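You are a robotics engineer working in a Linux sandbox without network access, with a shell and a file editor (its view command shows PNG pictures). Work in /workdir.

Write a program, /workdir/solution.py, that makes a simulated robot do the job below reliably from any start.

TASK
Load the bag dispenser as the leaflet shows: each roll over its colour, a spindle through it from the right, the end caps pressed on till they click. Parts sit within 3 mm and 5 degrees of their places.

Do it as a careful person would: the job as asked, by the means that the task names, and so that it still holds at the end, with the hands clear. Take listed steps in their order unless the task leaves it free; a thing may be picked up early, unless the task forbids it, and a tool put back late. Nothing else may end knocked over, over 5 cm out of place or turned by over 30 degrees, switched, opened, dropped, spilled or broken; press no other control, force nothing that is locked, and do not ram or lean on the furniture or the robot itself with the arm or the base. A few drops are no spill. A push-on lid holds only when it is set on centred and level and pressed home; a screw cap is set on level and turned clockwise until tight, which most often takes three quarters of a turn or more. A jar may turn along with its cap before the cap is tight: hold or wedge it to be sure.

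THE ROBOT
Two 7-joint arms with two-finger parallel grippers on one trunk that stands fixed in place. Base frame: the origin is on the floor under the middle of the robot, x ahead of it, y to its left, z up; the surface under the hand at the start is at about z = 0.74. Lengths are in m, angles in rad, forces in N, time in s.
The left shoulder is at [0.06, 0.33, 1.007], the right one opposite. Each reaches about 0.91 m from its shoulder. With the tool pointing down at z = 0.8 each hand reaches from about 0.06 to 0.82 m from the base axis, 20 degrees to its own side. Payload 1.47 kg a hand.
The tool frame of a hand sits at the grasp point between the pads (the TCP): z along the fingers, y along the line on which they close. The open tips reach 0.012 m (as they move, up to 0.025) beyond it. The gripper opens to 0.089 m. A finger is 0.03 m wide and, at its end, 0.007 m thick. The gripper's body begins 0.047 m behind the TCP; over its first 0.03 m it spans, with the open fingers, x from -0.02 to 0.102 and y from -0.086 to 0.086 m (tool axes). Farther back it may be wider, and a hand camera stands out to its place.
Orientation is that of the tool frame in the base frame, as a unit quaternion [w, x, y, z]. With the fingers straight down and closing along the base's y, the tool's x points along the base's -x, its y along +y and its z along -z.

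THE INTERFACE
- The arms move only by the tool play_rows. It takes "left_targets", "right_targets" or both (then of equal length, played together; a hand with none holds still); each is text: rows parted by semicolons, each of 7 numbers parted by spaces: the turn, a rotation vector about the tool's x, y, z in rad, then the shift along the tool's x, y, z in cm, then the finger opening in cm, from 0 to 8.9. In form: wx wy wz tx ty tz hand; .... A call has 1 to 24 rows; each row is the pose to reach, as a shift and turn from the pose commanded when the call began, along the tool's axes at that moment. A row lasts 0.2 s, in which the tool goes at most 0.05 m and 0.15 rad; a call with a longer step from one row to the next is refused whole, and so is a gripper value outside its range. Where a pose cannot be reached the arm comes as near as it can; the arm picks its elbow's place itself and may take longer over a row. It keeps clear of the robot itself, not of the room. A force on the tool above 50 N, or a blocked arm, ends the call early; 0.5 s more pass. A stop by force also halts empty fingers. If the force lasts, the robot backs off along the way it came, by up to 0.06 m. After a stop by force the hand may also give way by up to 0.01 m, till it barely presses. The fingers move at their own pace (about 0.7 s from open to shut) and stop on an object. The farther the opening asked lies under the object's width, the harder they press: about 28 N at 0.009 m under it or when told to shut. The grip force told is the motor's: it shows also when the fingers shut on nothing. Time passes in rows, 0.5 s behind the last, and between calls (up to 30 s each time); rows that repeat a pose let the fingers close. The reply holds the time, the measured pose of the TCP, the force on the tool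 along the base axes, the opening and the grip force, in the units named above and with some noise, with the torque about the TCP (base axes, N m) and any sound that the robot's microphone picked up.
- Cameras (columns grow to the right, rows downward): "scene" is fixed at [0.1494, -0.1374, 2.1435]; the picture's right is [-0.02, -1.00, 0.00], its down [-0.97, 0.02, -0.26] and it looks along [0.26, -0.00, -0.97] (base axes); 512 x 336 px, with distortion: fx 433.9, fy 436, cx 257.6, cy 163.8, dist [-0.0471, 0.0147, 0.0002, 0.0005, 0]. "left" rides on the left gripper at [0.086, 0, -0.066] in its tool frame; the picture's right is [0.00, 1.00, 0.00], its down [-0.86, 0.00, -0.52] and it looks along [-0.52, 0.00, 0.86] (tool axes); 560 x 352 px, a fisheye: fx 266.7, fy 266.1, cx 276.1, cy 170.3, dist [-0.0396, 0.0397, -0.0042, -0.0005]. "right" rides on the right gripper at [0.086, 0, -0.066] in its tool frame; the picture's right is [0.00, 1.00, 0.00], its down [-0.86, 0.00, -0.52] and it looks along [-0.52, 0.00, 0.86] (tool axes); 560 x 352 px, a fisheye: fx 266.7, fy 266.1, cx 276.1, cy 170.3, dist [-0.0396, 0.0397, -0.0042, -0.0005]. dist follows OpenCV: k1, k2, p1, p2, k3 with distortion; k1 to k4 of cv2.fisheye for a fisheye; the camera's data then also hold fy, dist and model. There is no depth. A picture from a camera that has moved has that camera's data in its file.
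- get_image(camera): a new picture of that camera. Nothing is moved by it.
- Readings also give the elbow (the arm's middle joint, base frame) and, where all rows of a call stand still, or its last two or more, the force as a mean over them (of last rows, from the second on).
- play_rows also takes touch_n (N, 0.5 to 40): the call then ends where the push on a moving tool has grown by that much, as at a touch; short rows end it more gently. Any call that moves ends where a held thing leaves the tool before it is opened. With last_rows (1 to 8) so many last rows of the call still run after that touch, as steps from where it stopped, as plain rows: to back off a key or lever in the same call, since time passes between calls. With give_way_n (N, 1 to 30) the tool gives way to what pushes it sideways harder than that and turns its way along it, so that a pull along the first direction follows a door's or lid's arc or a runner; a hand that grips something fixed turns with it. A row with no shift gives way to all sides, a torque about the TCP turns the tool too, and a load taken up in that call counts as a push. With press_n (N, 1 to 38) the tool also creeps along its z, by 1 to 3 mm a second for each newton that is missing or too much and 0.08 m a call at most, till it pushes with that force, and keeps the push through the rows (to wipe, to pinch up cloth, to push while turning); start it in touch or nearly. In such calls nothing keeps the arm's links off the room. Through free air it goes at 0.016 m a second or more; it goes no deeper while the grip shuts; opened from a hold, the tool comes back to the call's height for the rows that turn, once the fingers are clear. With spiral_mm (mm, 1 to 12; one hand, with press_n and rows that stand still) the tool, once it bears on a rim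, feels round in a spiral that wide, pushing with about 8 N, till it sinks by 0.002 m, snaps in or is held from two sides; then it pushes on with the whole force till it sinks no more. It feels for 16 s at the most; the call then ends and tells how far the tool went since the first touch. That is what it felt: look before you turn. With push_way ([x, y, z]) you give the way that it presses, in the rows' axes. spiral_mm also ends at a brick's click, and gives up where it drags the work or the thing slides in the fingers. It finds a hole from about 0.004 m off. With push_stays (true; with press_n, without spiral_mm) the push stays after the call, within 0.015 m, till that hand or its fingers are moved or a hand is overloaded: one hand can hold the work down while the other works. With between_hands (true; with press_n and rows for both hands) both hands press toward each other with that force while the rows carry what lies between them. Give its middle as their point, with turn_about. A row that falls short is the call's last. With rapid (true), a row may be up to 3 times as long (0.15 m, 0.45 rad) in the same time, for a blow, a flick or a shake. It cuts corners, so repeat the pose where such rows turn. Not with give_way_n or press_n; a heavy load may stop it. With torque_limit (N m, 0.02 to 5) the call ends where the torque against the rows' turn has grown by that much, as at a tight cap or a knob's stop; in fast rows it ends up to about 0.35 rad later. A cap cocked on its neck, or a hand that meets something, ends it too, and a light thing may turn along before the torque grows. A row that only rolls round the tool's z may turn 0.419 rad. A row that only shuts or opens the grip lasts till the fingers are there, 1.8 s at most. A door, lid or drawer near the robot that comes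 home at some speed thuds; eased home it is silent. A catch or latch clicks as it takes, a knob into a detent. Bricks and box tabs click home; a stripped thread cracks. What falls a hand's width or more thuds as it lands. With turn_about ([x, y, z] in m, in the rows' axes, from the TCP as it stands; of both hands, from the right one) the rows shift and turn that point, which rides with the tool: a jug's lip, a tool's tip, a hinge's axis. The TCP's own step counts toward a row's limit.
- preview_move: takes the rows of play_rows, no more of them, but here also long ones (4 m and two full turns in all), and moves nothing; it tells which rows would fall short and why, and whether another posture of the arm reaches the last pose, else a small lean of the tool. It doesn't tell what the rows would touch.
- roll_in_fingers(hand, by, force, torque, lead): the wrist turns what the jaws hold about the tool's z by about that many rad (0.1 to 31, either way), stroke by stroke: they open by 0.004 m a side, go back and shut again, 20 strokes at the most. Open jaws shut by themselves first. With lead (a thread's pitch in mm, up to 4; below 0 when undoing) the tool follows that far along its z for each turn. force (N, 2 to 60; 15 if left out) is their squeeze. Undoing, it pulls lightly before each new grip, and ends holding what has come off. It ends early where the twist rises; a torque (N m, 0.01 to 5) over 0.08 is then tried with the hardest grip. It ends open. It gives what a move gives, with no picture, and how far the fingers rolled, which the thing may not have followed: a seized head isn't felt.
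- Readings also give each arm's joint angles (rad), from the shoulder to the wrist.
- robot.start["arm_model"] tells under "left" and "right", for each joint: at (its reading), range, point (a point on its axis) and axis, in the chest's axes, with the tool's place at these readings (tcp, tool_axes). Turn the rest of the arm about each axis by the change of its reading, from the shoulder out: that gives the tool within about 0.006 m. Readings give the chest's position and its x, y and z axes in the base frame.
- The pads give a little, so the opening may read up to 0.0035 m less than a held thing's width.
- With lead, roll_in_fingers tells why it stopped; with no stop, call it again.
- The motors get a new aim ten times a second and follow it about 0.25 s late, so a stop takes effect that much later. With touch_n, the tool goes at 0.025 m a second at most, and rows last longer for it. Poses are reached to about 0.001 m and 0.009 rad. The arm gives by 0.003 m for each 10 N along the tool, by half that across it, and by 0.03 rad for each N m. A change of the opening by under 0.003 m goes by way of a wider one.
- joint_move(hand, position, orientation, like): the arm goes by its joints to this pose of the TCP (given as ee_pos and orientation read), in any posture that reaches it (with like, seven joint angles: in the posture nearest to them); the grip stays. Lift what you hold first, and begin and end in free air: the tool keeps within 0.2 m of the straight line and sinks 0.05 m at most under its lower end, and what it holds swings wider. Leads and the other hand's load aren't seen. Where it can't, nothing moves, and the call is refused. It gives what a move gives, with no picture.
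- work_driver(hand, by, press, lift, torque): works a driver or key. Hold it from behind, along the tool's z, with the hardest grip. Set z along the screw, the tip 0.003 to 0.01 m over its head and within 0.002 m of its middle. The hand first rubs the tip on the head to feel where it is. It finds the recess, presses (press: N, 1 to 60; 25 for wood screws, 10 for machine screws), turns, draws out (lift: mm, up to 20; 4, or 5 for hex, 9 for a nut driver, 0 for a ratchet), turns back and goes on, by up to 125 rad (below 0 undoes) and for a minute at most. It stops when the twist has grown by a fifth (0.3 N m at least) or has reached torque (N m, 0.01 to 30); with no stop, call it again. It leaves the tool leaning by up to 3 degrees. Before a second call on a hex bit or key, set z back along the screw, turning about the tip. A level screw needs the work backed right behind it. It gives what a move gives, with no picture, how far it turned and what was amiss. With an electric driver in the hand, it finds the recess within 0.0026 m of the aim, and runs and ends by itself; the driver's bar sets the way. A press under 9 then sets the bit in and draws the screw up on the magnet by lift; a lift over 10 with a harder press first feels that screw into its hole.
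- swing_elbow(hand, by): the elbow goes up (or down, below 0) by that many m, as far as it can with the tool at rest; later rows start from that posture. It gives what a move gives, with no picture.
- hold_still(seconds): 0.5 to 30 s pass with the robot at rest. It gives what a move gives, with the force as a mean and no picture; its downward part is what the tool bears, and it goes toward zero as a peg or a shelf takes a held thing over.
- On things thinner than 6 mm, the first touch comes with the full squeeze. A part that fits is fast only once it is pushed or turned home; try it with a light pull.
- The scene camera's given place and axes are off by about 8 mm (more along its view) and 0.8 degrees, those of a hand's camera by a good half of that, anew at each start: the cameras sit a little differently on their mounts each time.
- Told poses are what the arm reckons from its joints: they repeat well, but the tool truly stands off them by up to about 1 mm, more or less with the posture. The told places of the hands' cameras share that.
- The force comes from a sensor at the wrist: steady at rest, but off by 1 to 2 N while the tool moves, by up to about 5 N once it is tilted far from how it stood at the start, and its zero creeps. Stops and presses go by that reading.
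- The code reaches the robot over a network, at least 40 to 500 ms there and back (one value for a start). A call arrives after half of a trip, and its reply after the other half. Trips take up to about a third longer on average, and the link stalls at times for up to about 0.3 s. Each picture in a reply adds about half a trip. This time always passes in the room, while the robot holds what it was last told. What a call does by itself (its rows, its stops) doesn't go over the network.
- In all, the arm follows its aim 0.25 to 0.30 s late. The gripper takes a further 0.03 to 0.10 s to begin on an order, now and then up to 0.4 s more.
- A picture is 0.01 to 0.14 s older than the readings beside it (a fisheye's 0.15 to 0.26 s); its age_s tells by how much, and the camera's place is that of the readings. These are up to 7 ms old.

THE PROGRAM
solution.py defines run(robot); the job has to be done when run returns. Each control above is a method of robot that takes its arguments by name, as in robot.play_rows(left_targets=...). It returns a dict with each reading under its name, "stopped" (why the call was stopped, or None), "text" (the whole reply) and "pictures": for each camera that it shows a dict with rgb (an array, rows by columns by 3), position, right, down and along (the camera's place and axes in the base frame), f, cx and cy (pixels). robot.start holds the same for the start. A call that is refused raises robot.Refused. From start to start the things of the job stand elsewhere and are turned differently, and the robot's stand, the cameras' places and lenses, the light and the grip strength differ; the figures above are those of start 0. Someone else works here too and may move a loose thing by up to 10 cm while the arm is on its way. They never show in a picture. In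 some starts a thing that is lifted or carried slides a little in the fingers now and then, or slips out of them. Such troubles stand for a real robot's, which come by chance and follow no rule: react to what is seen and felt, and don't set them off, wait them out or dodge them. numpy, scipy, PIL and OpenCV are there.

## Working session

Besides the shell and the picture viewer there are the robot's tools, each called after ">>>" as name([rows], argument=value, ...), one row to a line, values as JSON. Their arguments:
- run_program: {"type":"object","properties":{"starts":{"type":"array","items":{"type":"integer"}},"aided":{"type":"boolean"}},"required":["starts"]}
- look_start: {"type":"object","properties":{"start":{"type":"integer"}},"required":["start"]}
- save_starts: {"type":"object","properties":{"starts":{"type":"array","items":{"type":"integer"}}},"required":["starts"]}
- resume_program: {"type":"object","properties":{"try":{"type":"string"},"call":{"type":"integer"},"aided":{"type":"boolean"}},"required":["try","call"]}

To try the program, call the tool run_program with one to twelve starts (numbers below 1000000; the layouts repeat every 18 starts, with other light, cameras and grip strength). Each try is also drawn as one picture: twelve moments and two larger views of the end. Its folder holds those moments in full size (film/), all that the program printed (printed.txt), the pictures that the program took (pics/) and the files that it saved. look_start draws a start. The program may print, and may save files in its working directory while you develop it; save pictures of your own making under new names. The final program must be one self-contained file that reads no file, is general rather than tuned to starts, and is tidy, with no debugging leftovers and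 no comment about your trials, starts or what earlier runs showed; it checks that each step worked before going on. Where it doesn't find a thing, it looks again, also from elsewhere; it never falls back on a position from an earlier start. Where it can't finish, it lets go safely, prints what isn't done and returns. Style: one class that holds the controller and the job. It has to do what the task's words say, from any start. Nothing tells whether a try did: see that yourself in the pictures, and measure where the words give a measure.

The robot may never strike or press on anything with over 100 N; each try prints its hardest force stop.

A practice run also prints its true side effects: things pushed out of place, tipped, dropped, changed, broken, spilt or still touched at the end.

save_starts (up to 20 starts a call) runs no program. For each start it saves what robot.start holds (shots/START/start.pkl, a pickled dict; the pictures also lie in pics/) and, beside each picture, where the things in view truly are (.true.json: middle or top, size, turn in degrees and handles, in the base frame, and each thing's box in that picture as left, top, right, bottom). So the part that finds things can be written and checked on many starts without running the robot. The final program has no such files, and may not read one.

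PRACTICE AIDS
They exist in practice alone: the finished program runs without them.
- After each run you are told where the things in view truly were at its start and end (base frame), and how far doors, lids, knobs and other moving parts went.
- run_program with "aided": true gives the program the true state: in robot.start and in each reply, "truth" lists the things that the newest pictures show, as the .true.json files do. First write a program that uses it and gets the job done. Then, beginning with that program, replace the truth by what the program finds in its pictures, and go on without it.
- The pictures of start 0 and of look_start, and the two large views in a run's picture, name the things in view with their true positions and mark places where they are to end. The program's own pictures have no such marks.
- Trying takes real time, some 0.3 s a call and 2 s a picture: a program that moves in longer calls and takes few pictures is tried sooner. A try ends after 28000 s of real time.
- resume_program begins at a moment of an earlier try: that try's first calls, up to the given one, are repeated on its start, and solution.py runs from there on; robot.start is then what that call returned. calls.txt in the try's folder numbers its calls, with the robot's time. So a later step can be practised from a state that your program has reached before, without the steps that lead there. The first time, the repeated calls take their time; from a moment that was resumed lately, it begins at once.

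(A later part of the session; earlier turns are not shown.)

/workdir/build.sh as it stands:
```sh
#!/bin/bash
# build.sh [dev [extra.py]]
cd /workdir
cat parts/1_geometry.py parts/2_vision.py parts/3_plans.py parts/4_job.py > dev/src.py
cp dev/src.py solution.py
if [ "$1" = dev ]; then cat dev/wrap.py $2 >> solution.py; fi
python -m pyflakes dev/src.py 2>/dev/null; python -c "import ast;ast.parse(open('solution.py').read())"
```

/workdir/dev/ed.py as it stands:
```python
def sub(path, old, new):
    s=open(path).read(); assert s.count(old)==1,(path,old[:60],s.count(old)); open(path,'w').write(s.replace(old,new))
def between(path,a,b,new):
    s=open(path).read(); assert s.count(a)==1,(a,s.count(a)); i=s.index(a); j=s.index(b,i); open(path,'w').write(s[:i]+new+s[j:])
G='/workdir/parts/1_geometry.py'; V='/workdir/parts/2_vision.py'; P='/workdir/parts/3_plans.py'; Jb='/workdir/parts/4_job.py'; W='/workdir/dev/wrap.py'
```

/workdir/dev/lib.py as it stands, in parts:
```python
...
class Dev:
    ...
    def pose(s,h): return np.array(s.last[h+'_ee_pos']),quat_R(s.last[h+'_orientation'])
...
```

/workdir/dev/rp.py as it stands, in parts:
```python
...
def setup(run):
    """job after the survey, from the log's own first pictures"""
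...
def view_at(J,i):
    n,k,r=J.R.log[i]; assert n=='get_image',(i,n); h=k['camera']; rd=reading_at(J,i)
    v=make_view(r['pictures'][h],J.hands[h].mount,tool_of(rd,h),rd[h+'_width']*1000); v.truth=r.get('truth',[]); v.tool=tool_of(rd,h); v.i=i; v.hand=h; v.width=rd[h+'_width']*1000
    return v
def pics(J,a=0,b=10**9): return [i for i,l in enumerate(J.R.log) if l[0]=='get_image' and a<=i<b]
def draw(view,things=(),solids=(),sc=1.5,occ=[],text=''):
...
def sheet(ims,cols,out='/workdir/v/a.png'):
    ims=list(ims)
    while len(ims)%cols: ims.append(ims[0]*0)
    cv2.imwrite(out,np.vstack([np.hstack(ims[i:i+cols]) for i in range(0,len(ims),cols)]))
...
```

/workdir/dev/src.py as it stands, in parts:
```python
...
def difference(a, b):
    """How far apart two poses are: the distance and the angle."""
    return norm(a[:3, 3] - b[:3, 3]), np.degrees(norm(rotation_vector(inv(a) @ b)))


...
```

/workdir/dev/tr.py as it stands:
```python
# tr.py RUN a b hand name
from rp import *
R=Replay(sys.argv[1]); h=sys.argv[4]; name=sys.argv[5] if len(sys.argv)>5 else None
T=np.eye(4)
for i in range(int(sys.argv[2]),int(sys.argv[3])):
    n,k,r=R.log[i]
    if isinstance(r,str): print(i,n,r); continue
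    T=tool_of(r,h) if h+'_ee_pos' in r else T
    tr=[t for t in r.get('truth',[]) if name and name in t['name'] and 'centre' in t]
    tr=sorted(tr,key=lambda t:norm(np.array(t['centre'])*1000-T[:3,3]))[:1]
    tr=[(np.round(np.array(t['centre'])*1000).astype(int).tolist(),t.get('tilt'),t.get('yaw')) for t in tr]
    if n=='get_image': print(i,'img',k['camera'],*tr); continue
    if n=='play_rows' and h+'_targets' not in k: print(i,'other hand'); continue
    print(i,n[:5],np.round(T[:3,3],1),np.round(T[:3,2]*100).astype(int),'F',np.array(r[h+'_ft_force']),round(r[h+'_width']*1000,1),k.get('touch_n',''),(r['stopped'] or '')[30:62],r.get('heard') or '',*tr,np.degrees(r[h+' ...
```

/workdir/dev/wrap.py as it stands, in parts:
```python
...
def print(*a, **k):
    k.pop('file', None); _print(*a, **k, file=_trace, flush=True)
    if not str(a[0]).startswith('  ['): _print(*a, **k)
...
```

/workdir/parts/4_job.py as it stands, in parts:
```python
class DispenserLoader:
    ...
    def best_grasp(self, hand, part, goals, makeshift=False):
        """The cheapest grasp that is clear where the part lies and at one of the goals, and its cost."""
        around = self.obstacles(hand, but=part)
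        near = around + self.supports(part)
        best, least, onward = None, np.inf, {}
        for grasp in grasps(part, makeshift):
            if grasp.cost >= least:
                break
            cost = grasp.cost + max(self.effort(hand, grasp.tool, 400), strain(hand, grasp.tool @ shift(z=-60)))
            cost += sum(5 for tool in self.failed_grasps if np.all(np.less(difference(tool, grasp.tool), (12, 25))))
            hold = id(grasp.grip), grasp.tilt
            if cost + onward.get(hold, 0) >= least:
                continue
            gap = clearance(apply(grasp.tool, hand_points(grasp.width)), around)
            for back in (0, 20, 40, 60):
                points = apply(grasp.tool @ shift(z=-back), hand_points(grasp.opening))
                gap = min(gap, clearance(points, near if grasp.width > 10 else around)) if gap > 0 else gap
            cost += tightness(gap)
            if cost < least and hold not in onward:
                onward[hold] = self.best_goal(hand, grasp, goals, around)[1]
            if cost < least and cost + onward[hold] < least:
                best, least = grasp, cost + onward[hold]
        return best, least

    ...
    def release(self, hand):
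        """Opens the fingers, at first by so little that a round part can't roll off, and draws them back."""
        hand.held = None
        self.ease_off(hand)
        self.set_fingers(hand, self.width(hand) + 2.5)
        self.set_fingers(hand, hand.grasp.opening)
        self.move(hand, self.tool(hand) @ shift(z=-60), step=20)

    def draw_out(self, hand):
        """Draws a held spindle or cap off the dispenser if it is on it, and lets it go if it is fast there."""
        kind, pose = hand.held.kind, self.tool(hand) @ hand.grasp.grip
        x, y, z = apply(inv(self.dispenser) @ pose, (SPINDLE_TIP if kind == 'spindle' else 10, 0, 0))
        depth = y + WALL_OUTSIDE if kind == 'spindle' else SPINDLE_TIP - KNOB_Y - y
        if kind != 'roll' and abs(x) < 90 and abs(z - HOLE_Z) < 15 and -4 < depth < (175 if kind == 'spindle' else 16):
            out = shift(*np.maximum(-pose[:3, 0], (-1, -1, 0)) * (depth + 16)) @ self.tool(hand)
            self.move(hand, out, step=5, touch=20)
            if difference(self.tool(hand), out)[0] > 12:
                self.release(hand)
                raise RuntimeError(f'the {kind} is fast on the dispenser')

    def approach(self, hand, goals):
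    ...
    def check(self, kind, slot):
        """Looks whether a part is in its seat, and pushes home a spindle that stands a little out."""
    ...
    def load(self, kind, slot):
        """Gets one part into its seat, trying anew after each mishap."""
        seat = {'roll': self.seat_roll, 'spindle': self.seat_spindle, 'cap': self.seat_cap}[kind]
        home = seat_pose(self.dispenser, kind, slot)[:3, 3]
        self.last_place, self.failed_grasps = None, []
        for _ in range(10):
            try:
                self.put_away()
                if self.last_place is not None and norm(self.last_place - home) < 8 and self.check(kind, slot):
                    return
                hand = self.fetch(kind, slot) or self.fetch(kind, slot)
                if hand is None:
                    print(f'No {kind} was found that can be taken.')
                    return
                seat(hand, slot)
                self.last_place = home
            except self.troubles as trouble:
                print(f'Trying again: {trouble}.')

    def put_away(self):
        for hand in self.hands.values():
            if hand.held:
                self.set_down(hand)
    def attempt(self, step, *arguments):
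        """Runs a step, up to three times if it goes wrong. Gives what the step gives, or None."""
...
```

```bash
cd /workdir/dev && sed -n 22,34p ../runs/020_start67/trace.txt | cut -c1-170; python tr.py 020_start67 100 113 left "green"; grep -n "does not go through" ../runs/020_start67/trace.txt | head -3; awk '/dropping spindle/{f=1} f' ../runs/020_start67/trace.txt | grep -v "best_grasp\|Trying" | cut -c1-175 | sed -n '1,44p'
```

```text
  [61-96] load ['roll', 0]  (5.1s)
  [98-102] inspect ['roll', 'green'] [712.8 157.3 769.2] axis [-35.7  93.4   0.9] q 0.99 | err [-3.2  0.3  0.2] yaw -0.1 tilt 90 (0.8s)
  [102-102] best_grasp ['left', 'roll'] cost 0.7 grip [15.   0.   7.4] axis [-100.    0.    0.] z [  -0.3    0.9 -100. ] y [-93.4 -35.7   0. ] (0.1s)
  [102-107] take ['left', 'roll']  (0.0s)
Trying again: the roll slipped out of the left hand.
  [110-115] inspect ['roll', 'green'] [988.8 102.8 762.8] axis [22.7 97.4 -0.5] q 0.99 | err [-1.2 -1.2 -1.2] yaw -0.1 tilt 90 (0.8s)
  [115-115] best_grasp ['left', 'roll']  (0.1s)
  [115-115] best_grasp ['right', 'roll']  (0.1s)
  [117-117] best_grasp ['left', 'roll']  (0.2s)
  [117-117] best_grasp ['right', 'roll']  (0.2s)
  [117-122] inspect ['roll', 'green'] [988.4 102.9 762.7] axis [21.5 97.7  0.8] q 0.96 | err [-1.6 -1.1 -1.3] yaw 0.6 tilt 90 (0.7s)
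  [122-122] best_grasp ['left', 'roll']  (0.1s)
  [122-122] best_grasp ['right', 'roll']  (0.1s)
100 play_ [684.1 174.7 945.6] [   0    0 -100] F [-0.7 -0.3  0.5] 88.7    ([716, 157, 769], 90, 21.0) 
101 img left ([716, 157, 769], 90, 21.0)
102 play_ [707.7 170.5 836.9] [   0    1 -100] F [-0.6 -0.1  0.2] 63.5    ([716, 157, 769], 90, 21.0) 
103 img left ([716, 157, 769], 90, 21.0)
104 play_ [707.2 171.8 811.7] [   0    1 -100] F [ 0.  -0.4  0.2] 63.5    ([716, 157, 769], 90, 21.0) 
105 play_ [707.5 171.5 776.8] [   0    1 -100] F [-0.3 -0.2  0.7] 63.5 5   ([716, 157, 769], 90, 21.0) 
106 play_ [708.4 171.8 777.2] [   0    1 -100] F [0.6 0.  1.8] 46.7    ([715, 157, 769], 90, -160.0) 
107 play_ [662.3  86.7 879.9] [  -1    0 -100] F [-1.8 -2.2 -0.3] 0.0  the held thing left the tool; th  ([959, 123, 764], 90, 156.0) 
108 play_ [ 597.9   47.1 1006.3] [ 24 -10 -96] F [-0.9 -0.1  0.5] 88.7    ([990, 104, 764], 90, 167.0) 
109 img left ([990, 104, 764], 90, 167.0)
110 play_ [794.4  58.4 953. ] [ 48 -16 -86] F [-1.1 -0.4  0.6] 88.7    ([990, 104, 764], 90, 167.0) 
111 img left ([990, 104, 764], 90, 167.0)
112 play_ [646.6 109.1 954.1] [  0 -21 -98] F [-0.5 -0.3  0.3] 88.7    ([990, 104, 764], 90, 167.0) 
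382:Trying again: the spindle does not go through.
432:Trying again: the spindle does not go through.
482:Trying again: the spindle does not go through.
dropping spindle at [ 688.8 -457.8  838.3] call 634
  [638-644] inspect ['spindle', 'orange'] [ 672.4 -434.   759.3] axis [ 5.3 99.6 -7. ] q 0.82 | err [2.9 1.2 1.4] yaw 3.9 tilt 95 (3.2s)
  [644-650] take ['right', 'spindle', ''] !! the fingers met something on the way down to the spindle
  [652-658] inspect ['spindle', 'orange'] [ 672.4 -434.3  758.8] axis [ 4.9 99.6 -7.8] q 0.80 | err [2.6 0.8 0.2] yaw 4.2 tilt 95 (2.9s)
  [658-665] take ['right', 'spindle', ''] !! the fingers met something on the way down to the spindle
  [667-673] inspect ['spindle', 'orange'] [ 671.9 -433.8  758.2] axis [ 5.5 99.6 -7. ] q 0.71 | err [2.5 1.3 0.3] yaw 3.9 tilt 95 (2.9s)
  [673-679] take ['right', 'spindle', ''] !! the fingers met something on the way down to the spindle
  [681-687] inspect ['spindle', 'orange'] [ 671.9 -433.9  758.4] axis [  3.5  99.2 -12.2] q 0.79 | err [ 0.8  0.9 -3.9] yaw 5.0 tilt 95 (3.5s)
  [687-692] take ['right', 'spindle', ''] !! the fingers met something on the way down to the spindle
  [694-700] inspect ['spindle', 'orange'] [ 671.9 -434.2  758.8] axis [ 5.1 99.6 -7.8] q 0.80 | err [2.3 0.9 0.1] yaw 4.0 tilt 95 (2.9s)
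  [700-706] take ['right', 'spindle', ''] !! the fingers met something on the way down to the spindle
  [708-714] inspect ['spindle', 'orange'] [ 672.  -434.2  758.9] axis [ 5.3 99.6 -7.8] q 0.82 | err [2.5 0.9 0.3] yaw 4.0 tilt 95 (3.1s)
  [714-719] take ['right', 'spindle', ''] !! the fingers met something on the way down to the spindle
  [721-727] inspect ['spindle', 'orange'] [ 671.8 -433.4  757.8] axis [  3.5  99.3 -11.3] q 0.75 | err [ 0.8  1.5 -3.8] yaw 5.0 tilt 95 (3.7s)
  [727-733] take ['right', 'spindle', ''] !! the fingers met something on the way down to the spindle
  [735-741] inspect ['spindle', 'orange'] [ 671.6 -433.8  758.1] axis [ 6.  99.6 -6.1] q 0.81 | err [2.7 1.4 1. ] yaw 3.6 tilt 95 (3.3s)
  [741-747] take ['right', 'spindle', ''] !! the fingers met something on the way down to the spindle
  [749-755] inspect ['spindle', 'orange'] [ 672.1 -433.7  759. ] axis [  2.2  99.3 -11.3] q 0.75 | err [-0.1  1.2 -2.6] yaw 5.7 tilt 95 (4.9s)
  [757-762] take ['right', 'spindle']  (0.1s)
  [763-764] advance ['right', 1] -0.42 (0.0s)
  [762-767] set_down ['right']  (0.1s)
  [769-776] inspect ['spindle', 'orange'] [ 477.1 -553.5  753.1] axis [-1.9 99.6 -8.7] q 0.96 | err [ 1.5 -0.3 -3.3] yaw 3.1 tilt 93 (3.1s)
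  [776-781] take ['right', 'spindle']  (0.1s)
  [782-783] measure_held ['right'] grip [-10.2   0.   21.9] axis [-168.2    0.    61.2] | err [ 1.   0.1 -3.8] yaw -2.4 tilt 88 (0.1s)
  [784-788] aim_spindle ['right'] grip [-10.2   0.   21.9] axis [-170.5   -2.1   54.5] | err [1.5 0.9 0.3] yaw 0.4 tilt 91 (0.4s)
  [789-790] advance ['right'] 148.86 (0.0s)
  [790-791] advance ['right', -24] 23.96 (0.0s)
  [792-793] advance ['right', 3] 11.46 (0.0s)
  [793-794] advance ['right', -24] 22.16 (0.0s)
  [794-795] advance ['right'] 177.35 (0.0s)
  [795-796] measure_held ['right'] grip [-10.   -1.5  22.1] axis [-170.5   -2.1   54.5] | err [ 3.3 -0.1  1.5] yaw 0.3 tilt 91 (0.1s)
  [798-803] aim_spindle ['right'] grip [-10.   -1.5  22.1] axis [-169.6   -0.2   57.4] | err [3.1 0.5 0.1] yaw 0.7 tilt 91 (0.4s)
  [804-805] advance ['right'] 148.9 (0.0s)
  [805-806] advance ['right', -24] 23.89 (0.0s)
  [807-808] advance ['right', 3] 0.9 (0.0s)
  [620-811] load ['spindle', 78]  (55.1s)
  [813-813] seat_error ['right', 'spindle', 0] [ 0.2 -0.7  0. ] (0.1s)
  [811-813] check ['spindle', 0] True (0.3s)
  [815-822] inspect ['spindle', 'orange'] [ 652.8 -567.6  760.2] axis [-5.8 99.8  2.6] q 0.88 | err [2.9 0.7 1.4] yaw -0.7 tilt 90 (2.9s)
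  [822-827] take ['right', 'spindle']  (0.1s)
  [828-829] measure_held ['right'] grip [-9.7  0.  21.8] axis [-168.2    0.    61.2] | err [ 1.6  1.2 -7.7] yaw -6.2 tilt 85 (0.1s)
  [831-844] aim_spindle ['right'] grip [-9.7  0.  21.8] axis [-177.4   -2.4   23.6] | err [  2.9   1.4 -11. ] yaw -6.6 tilt 85 (1.5s)
  [846-847] advance ['right'] 165.88 (0.0s)
  [847-848] advance ['right'] 176.17 (0.0s)
```

```bash
cd /workdir/dev && python tr.py 020_start67 806 850 right "spindle" | cut -c1-150; cat > t40.py <<'EOF'
from rp import *
J=setup('020_start67')
I=[i for i in pics(J,812,845)]
print(I)
sheet([draw(view_at(J,i),[],sc=1) for i in (I[0],I[1],I[2],I[4],I[5],I[6],I[7],I[8],I[-1])],3)
EOF
python t40.py
```

```text
806 play_ [ 688.4 -304.8  816. ] [  0  32 -95] F [ 0.7 -0.4 -0.5] 26.0    ([689, -204, 798], 90, 179.0) 
807 play_ [ 688.  -281.5  816. ] [  0  33 -95] F [ 0.3 -1.7 -0.6] 26.0 5  the force on the tool changed b  ([688, -181, 798], 90, 179.0) 
808 play_ [ 688.  -281.4  816. ] [  0  33 -95] F [ 0.7 -0.5  0.1] 28.8    ([688, -181, 797], 90, 180.0) 
809 play_ [ 688.  -281.5  815.9] [  0  33 -95] F [ 0.6 -0.5  0.2] 42.0    ([688, -181, 797], 90, 180.0) 
810 play_ [ 687.7 -301.   872.7] [  0  33 -95] F [ 0.5 -0.4 -0.1] 42.0    ([688, -181, 797], 90, 180.0) 
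811 play_ [ 606.7 -255.1  893.9] [   0    0 -100] F [ 0.6 -0.1  0. ] 88.5    ([609, -181, 797], 90, -180.0) 
812 img right ([609, -181, 797], 90, -180.0)
813 play_ [ 615.6 -575.  1006.9] [ 25  -8 -97] F [ 0.5 -0.9  0.6] 88.5    ([645, -484, 761], 90, 4.0) 
814 img right ([645, -484, 761], 90, 4.0)
815 play_ [ 655.  -565.1  877.4] [   0    0 -100] F [0.4 0.  0.2] 88.5    ([645, -484, 761], 90, 4.0) 
816 img right ([645, -484, 761], 90, 4.0)
817 play_ [ 656.1 -564.8  877.1] [   0    0 -100] F [0.7 0.  0. ] 88.5    ([645, -484, 761], 90, 4.0) 
818 img right ([645, -484, 761], 90, 4.0)
819 play_ [ 596.4 -545.4  865.1] [ 46 -18 -87] F [ 1.4 -1.8  0.5] 88.5    ([645, -484, 761], 90, 4.0) 
820 play_ [ 596.7 -545.1  863.7] [ 46 -19 -87] F [ 1.  -1.7  0.7] 88.5    ([645, -484, 761], 90, 4.0) 
821 img right ([645, -484, 761], 90, 4.0)
822 play_ [ 640.6 -607.8  831.2] [ 17  37 -91] F [ 0.9 -1.2  0.3] 41.5    ([645, -484, 761], 90, 4.0) 
823 img right ([645, -484, 761], 90, 4.0)
824 play_ [ 644.3 -597.3  808.2] [ 17  38 -91] F [ 0.8 -1.5  0. ] 41.5    ([645, -484, 761], 90, 4.0) 
825 play_ [ 650.5 -583.9  776.5] [ 17  38 -91] F [ 0.6 -1.5  0.1] 41.5 5   ([645, -484, 761], 90, 4.0) 
826 play_ [ 650.4 -584.1  776.6] [ 17  38 -91] F [ 1.1 -1.3  0.1] 26.0    ([646, -484, 761], 90, 4.0) 
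827 play_ [ 688.3 -457.   815.5] [  0  35 -94] F [ 0.7 -0.4  1. ] 26.0    ([645, -481, 752], 0, -86.0) 
828 img right ([645, -481, 752], 0, -86.0)
829 play_ [ 688.2 -457.3  815.5] [  0  35 -94] F [ 0.7 -0.4  1.1] 26.0    ([645, -481, 752], 0, -86.0) 
830 play_ [ 689.  -457.2  816. ] [  0  34 -94] F [ 0.8 -0.6  1.4] 26.0    ([645, -481, 752], 0, -86.0) 
831 play_ [ 688.7 -456.9  815.6] [  0  33 -94] F [ 0.6 -0.3  1.4] 26.0    ([645, -481, 752], 0, -86.0) 
832 img right ([645, -481, 752], 0, -86.0)
833 play_ [ 688.9 -456.6  816.6] [  0  28 -96] F [ 1.3 -0.4  0.9] 26.0    ([645, -481, 752], 0, -86.0) 
834 img right ([645, -481, 752], 0, -86.0)
835 play_ [ 689.  -454.5  817.2] [  0  23 -97] F [0.5 0.  1.3] 26.0    ([645, -481, 752], 0, -86.0) 
836 img right ([645, -481, 752], 0, -86.0)
837 play_ [ 689.  -454.   818.2] [  0  18 -98] F [0.5 0.  1.4] 26.0    ([645, -481, 752], 0, -86.0) 
838 img right ([645, -481, 752], 0, -86.0)
839 play_ [ 688.6 -453.2  818.3] [ -1  14 -99] F [0.3 0.4 1.6] 26.0    ([645, -481, 752], 0, -86.0) 
840 img right ([645, -481, 752], 0, -86.0)
841 play_ [ 688.9 -451.8  817.8] [  0  12 -99] F [0.2 0.3 1.2] 26.0    ([645, -481, 752], 0, -86.0) 
842 play_ [ 689.  -452.3  817.9] [  0  12 -99] F [ 0.5 -0.1  0.9] 26.0    ([645, -481, 752], 0, -86.0) 
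843 img right ([645, -481, 752], 0, -86.0)
844 play_ [ 688.6 -453.4  817.6] [ -1  12 -99] F [ 0.6 -0.1 -0.4] 26.0    ([645, -481, 752], 0, -86.0) 
845 play_ [ 688.7 -453.5  817.6] [ -1  13 -99] F [ 0.5 -0.2 -0.4] 26.0    ([645, -481, 752], 0, -86.0) 
846 play_ [ 688.4 -442.4  818.1] [ -1  13 -99] F [ 0.6 -0.2 -0.1] 26.0 5  the force on the tool changed b  ([645, -481, 752], 0, -86.0) 
847 play_ [ 690.  -452.7  818.5] [ -1  13 -99] F [ 0.6 -0.2 -0.3] 26.0    ([645, -481, 752], 0, -86.0) 
848 img right ([645, -481, 752], 0, -86.0)
849 play_ [ 688.6 -453.6  818.2] [ -1  13 -99] F [ 0.4 -0.1 -0.4] 26.0    ([645, -481, 752], 0, -86.0) 
[812, 814, 816, 818, 821, 823, 828, 832, 834, 836, 838, 840, 843]
```

View /workdir/v/a.png

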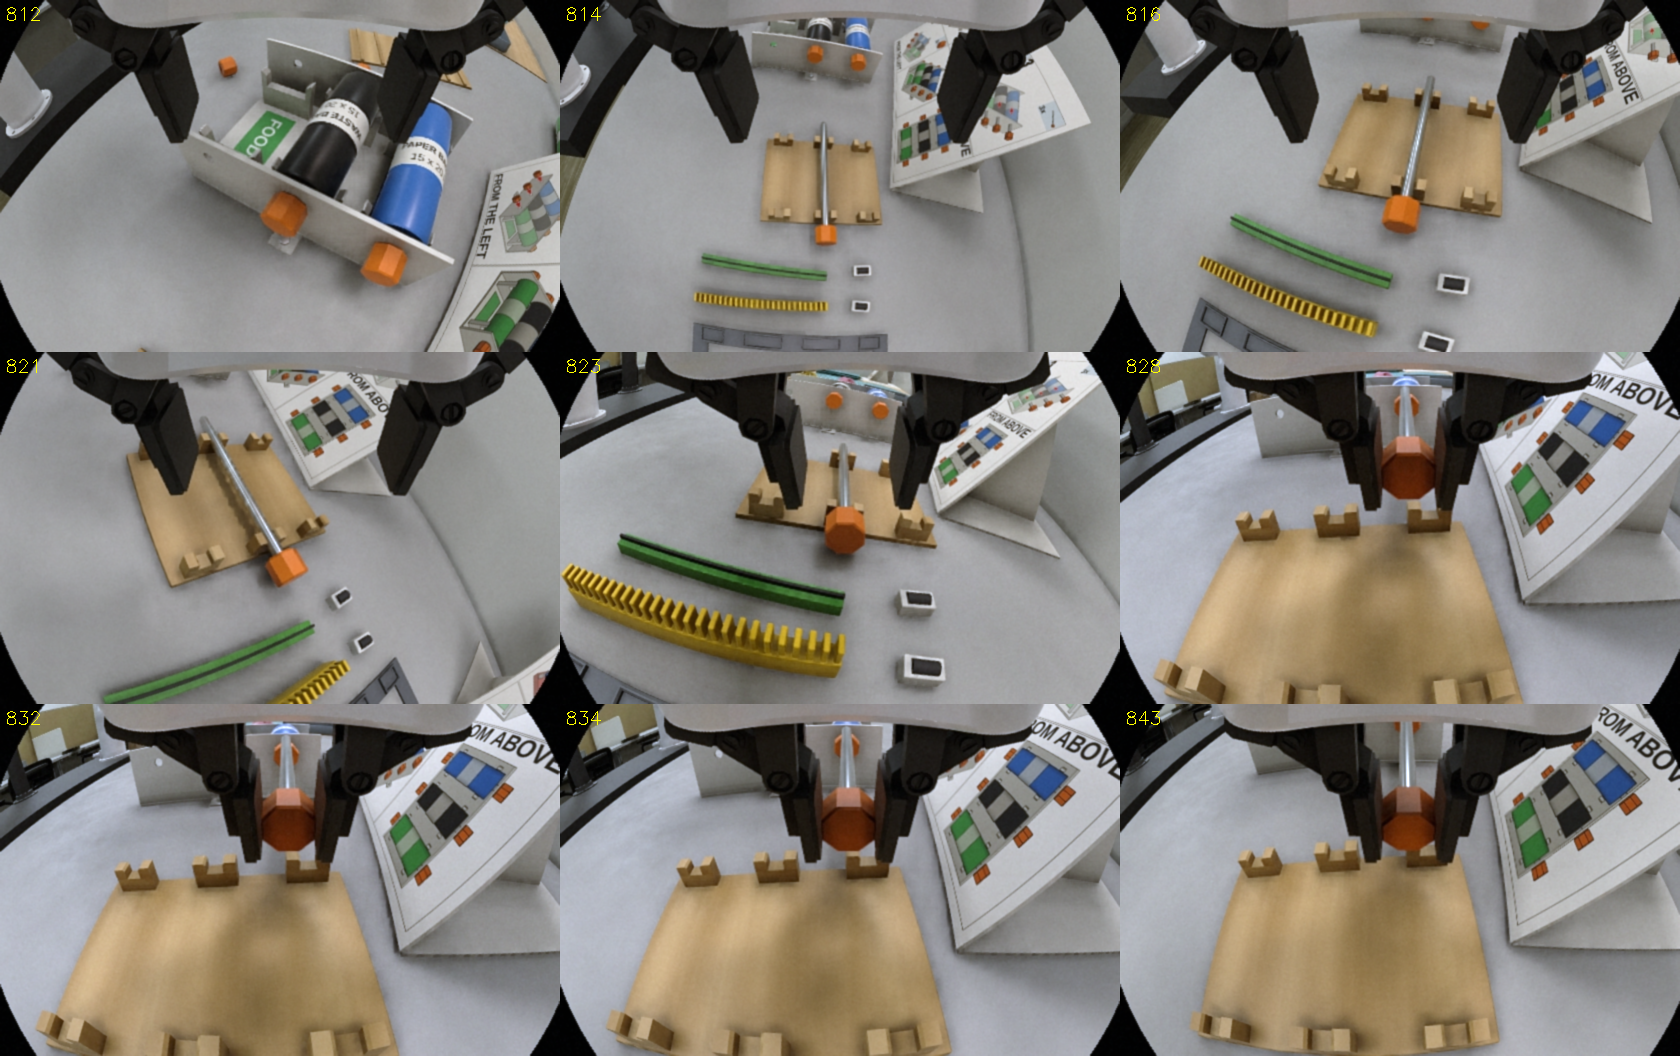

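```bash
cd /workdir/dev && cat > e35.py <<'EOF'
from ed import *
sub(Jb,'''                if self.last_place is not None and norm(self.last_place - home) < 8 and self.check(kind, slot):
                    return
''','')
sub(Jb,'''                print(f'Trying again: {trouble}.')
''','''                print(f'Trying again: {trouble}.')
            at_home = self.last_place is not None and norm(self.last_place - home) < 8
            if at_home and not any(hand.held for hand in self.hands.values()) and self.attempt(self.check, kind, slot):
                return
''')
sub(Jb,'''            cost += sum(5 for tool in self.failed_grasps if np.all(np.less(difference(tool, grasp.tool), (12, 25))))
''','''            for distance, angle in (difference(tool, grasp.tool) for tool in self.failed_grasps):
                cost += (distance < 25) * (4 + 3 * (angle < 25))
''')
sub(Jb,'''                self.release(hand)
                raise RuntimeError(f'the {kind} is fast on the dispenser')''','''                self.release(hand)
                self.last_place = pose[:3, 3]
                raise RuntimeError(f'the {kind} is fast on the dispenser')''')
EOF
python e35.py; cd ..; ./build.sh dev dev/inject.py; awk 'length>120{print FILENAME": "FNR}' parts/*; sed -n '/def load(self/,$p' parts/4_job.py
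```

```text
    def load(self, kind, slot):
        """Gets one part into its seat, trying anew after each mishap."""
        seat = {'roll': self.seat_roll, 'spindle': self.seat_spindle, 'cap': self.seat_cap}[kind]
        home = seat_pose(self.dispenser, kind, slot)[:3, 3]
        self.last_place, self.failed_grasps = None, []
        for _ in range(10):
            try:
                self.put_away()
                hand = self.fetch(kind, slot) or self.fetch(kind, slot)
                if hand is None:
                    print(f'No {kind} was found that can be taken.')
                    return
                seat(hand, slot)
                self.last_place = home
            except self.troubles as trouble:
                print(f'Trying again: {trouble}.')
            at_home = self.last_place is not None and norm(self.last_place - home) < 8
            if at_home and not any(hand.held for hand in self.hands.values()) and self.attempt(self.check, kind, slot):
                return

    def put_away(self):
        for hand in self.hands.values():
            if hand.held:
                self.set_down(hand)

    def attempt(self, step, *arguments):
        """Runs a step, up to three times if it goes wrong. Gives what the step gives, or None."""
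        for _ in range(3):
            try:
                return step(*arguments)
            except self.troubles as trouble:
                print(f'That did not work: {trouble}.')
        return None

    def load_all(self, kind, slots):
        """Loads the parts of one kind, then looks them all over and loads again what is missing."""
        for again, slot in itertools.product((False, True), slots):
            if again and (kind, slot) in self.seated:
                self.attempt(self.check, kind, slot)
            if (kind, slot) not in self.seated:
                self.load(kind, slot)

    def confirm(self):
        """Looks at the rolls and spindles once the caps are on. Gives the seats that are seen to be right."""
        rolls, spindles, caps = ([seat for seat in self.seated if seat[0] == kind] for kind in KINDS)
        self.attempt(self.put_away)
        return (caps + [seat for seat in rolls if self.attempt(self.centre_roll, seat[1])]
                + [seat for seat in spindles if self.attempt(self.check, *seat)])

    def stand_clear(self, hand):
        """Lets go of what the hand still holds, once it rests on something, and takes the hand aside."""
        if hand.held:
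            self.move(hand, shift(z=TABLE_Z + 15 - hand.aim[2, 3]) @ hand.aim, step=5, touch=4)
            self.release(hand)
        self.park(hand)

    def run(self):
        if self.attempt(self.survey):
            self.load_all('roll', SLOTS[::-1])
            self.load_all('spindle', [slot for slot in SLOTS if ('roll', slot) in self.seated])
            self.load_all('cap', [slot for slot in SLOTS if ('spindle', slot) in self.seated])
        done = self.confirm()
        for hand in self.hands.values():
            self.attempt(self.stand_clear, hand)
        missing = [f'{place} {kind}' for kind in KINDS for place, slot in zip(('front', 'middle', 'back'), SLOTS)
                   if (kind, slot) not in done]
        print(f'Not done, or not seen in its place: {", ".join(missing)}.' if missing else 'The dispenser is loaded.')


def run(robot):
    DispenserLoader(robot).run()
```

```bash
cd /workdir && ./build.sh && python -m pyflakes solution.py; grep -n "truth\|pickle\|open(\|development\|print(" solution.py; wc -l solution.py; md5sum solution.py
```

```text
1401:                    print(f'No {kind} was found that can be taken.')
1406:                print(f'Trying again: {trouble}.')
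1422:                print(f'That did not work: {trouble}.')
1457:        print(f'Not done, or not seen in its place: {", ".join(missing)}.' if missing else 'The dispenser is loaded.')
1461 solution.py
a36cb50a62f95bf7ffc2cce795d22523  solution.py
python3.13: No module named pyflakes
```

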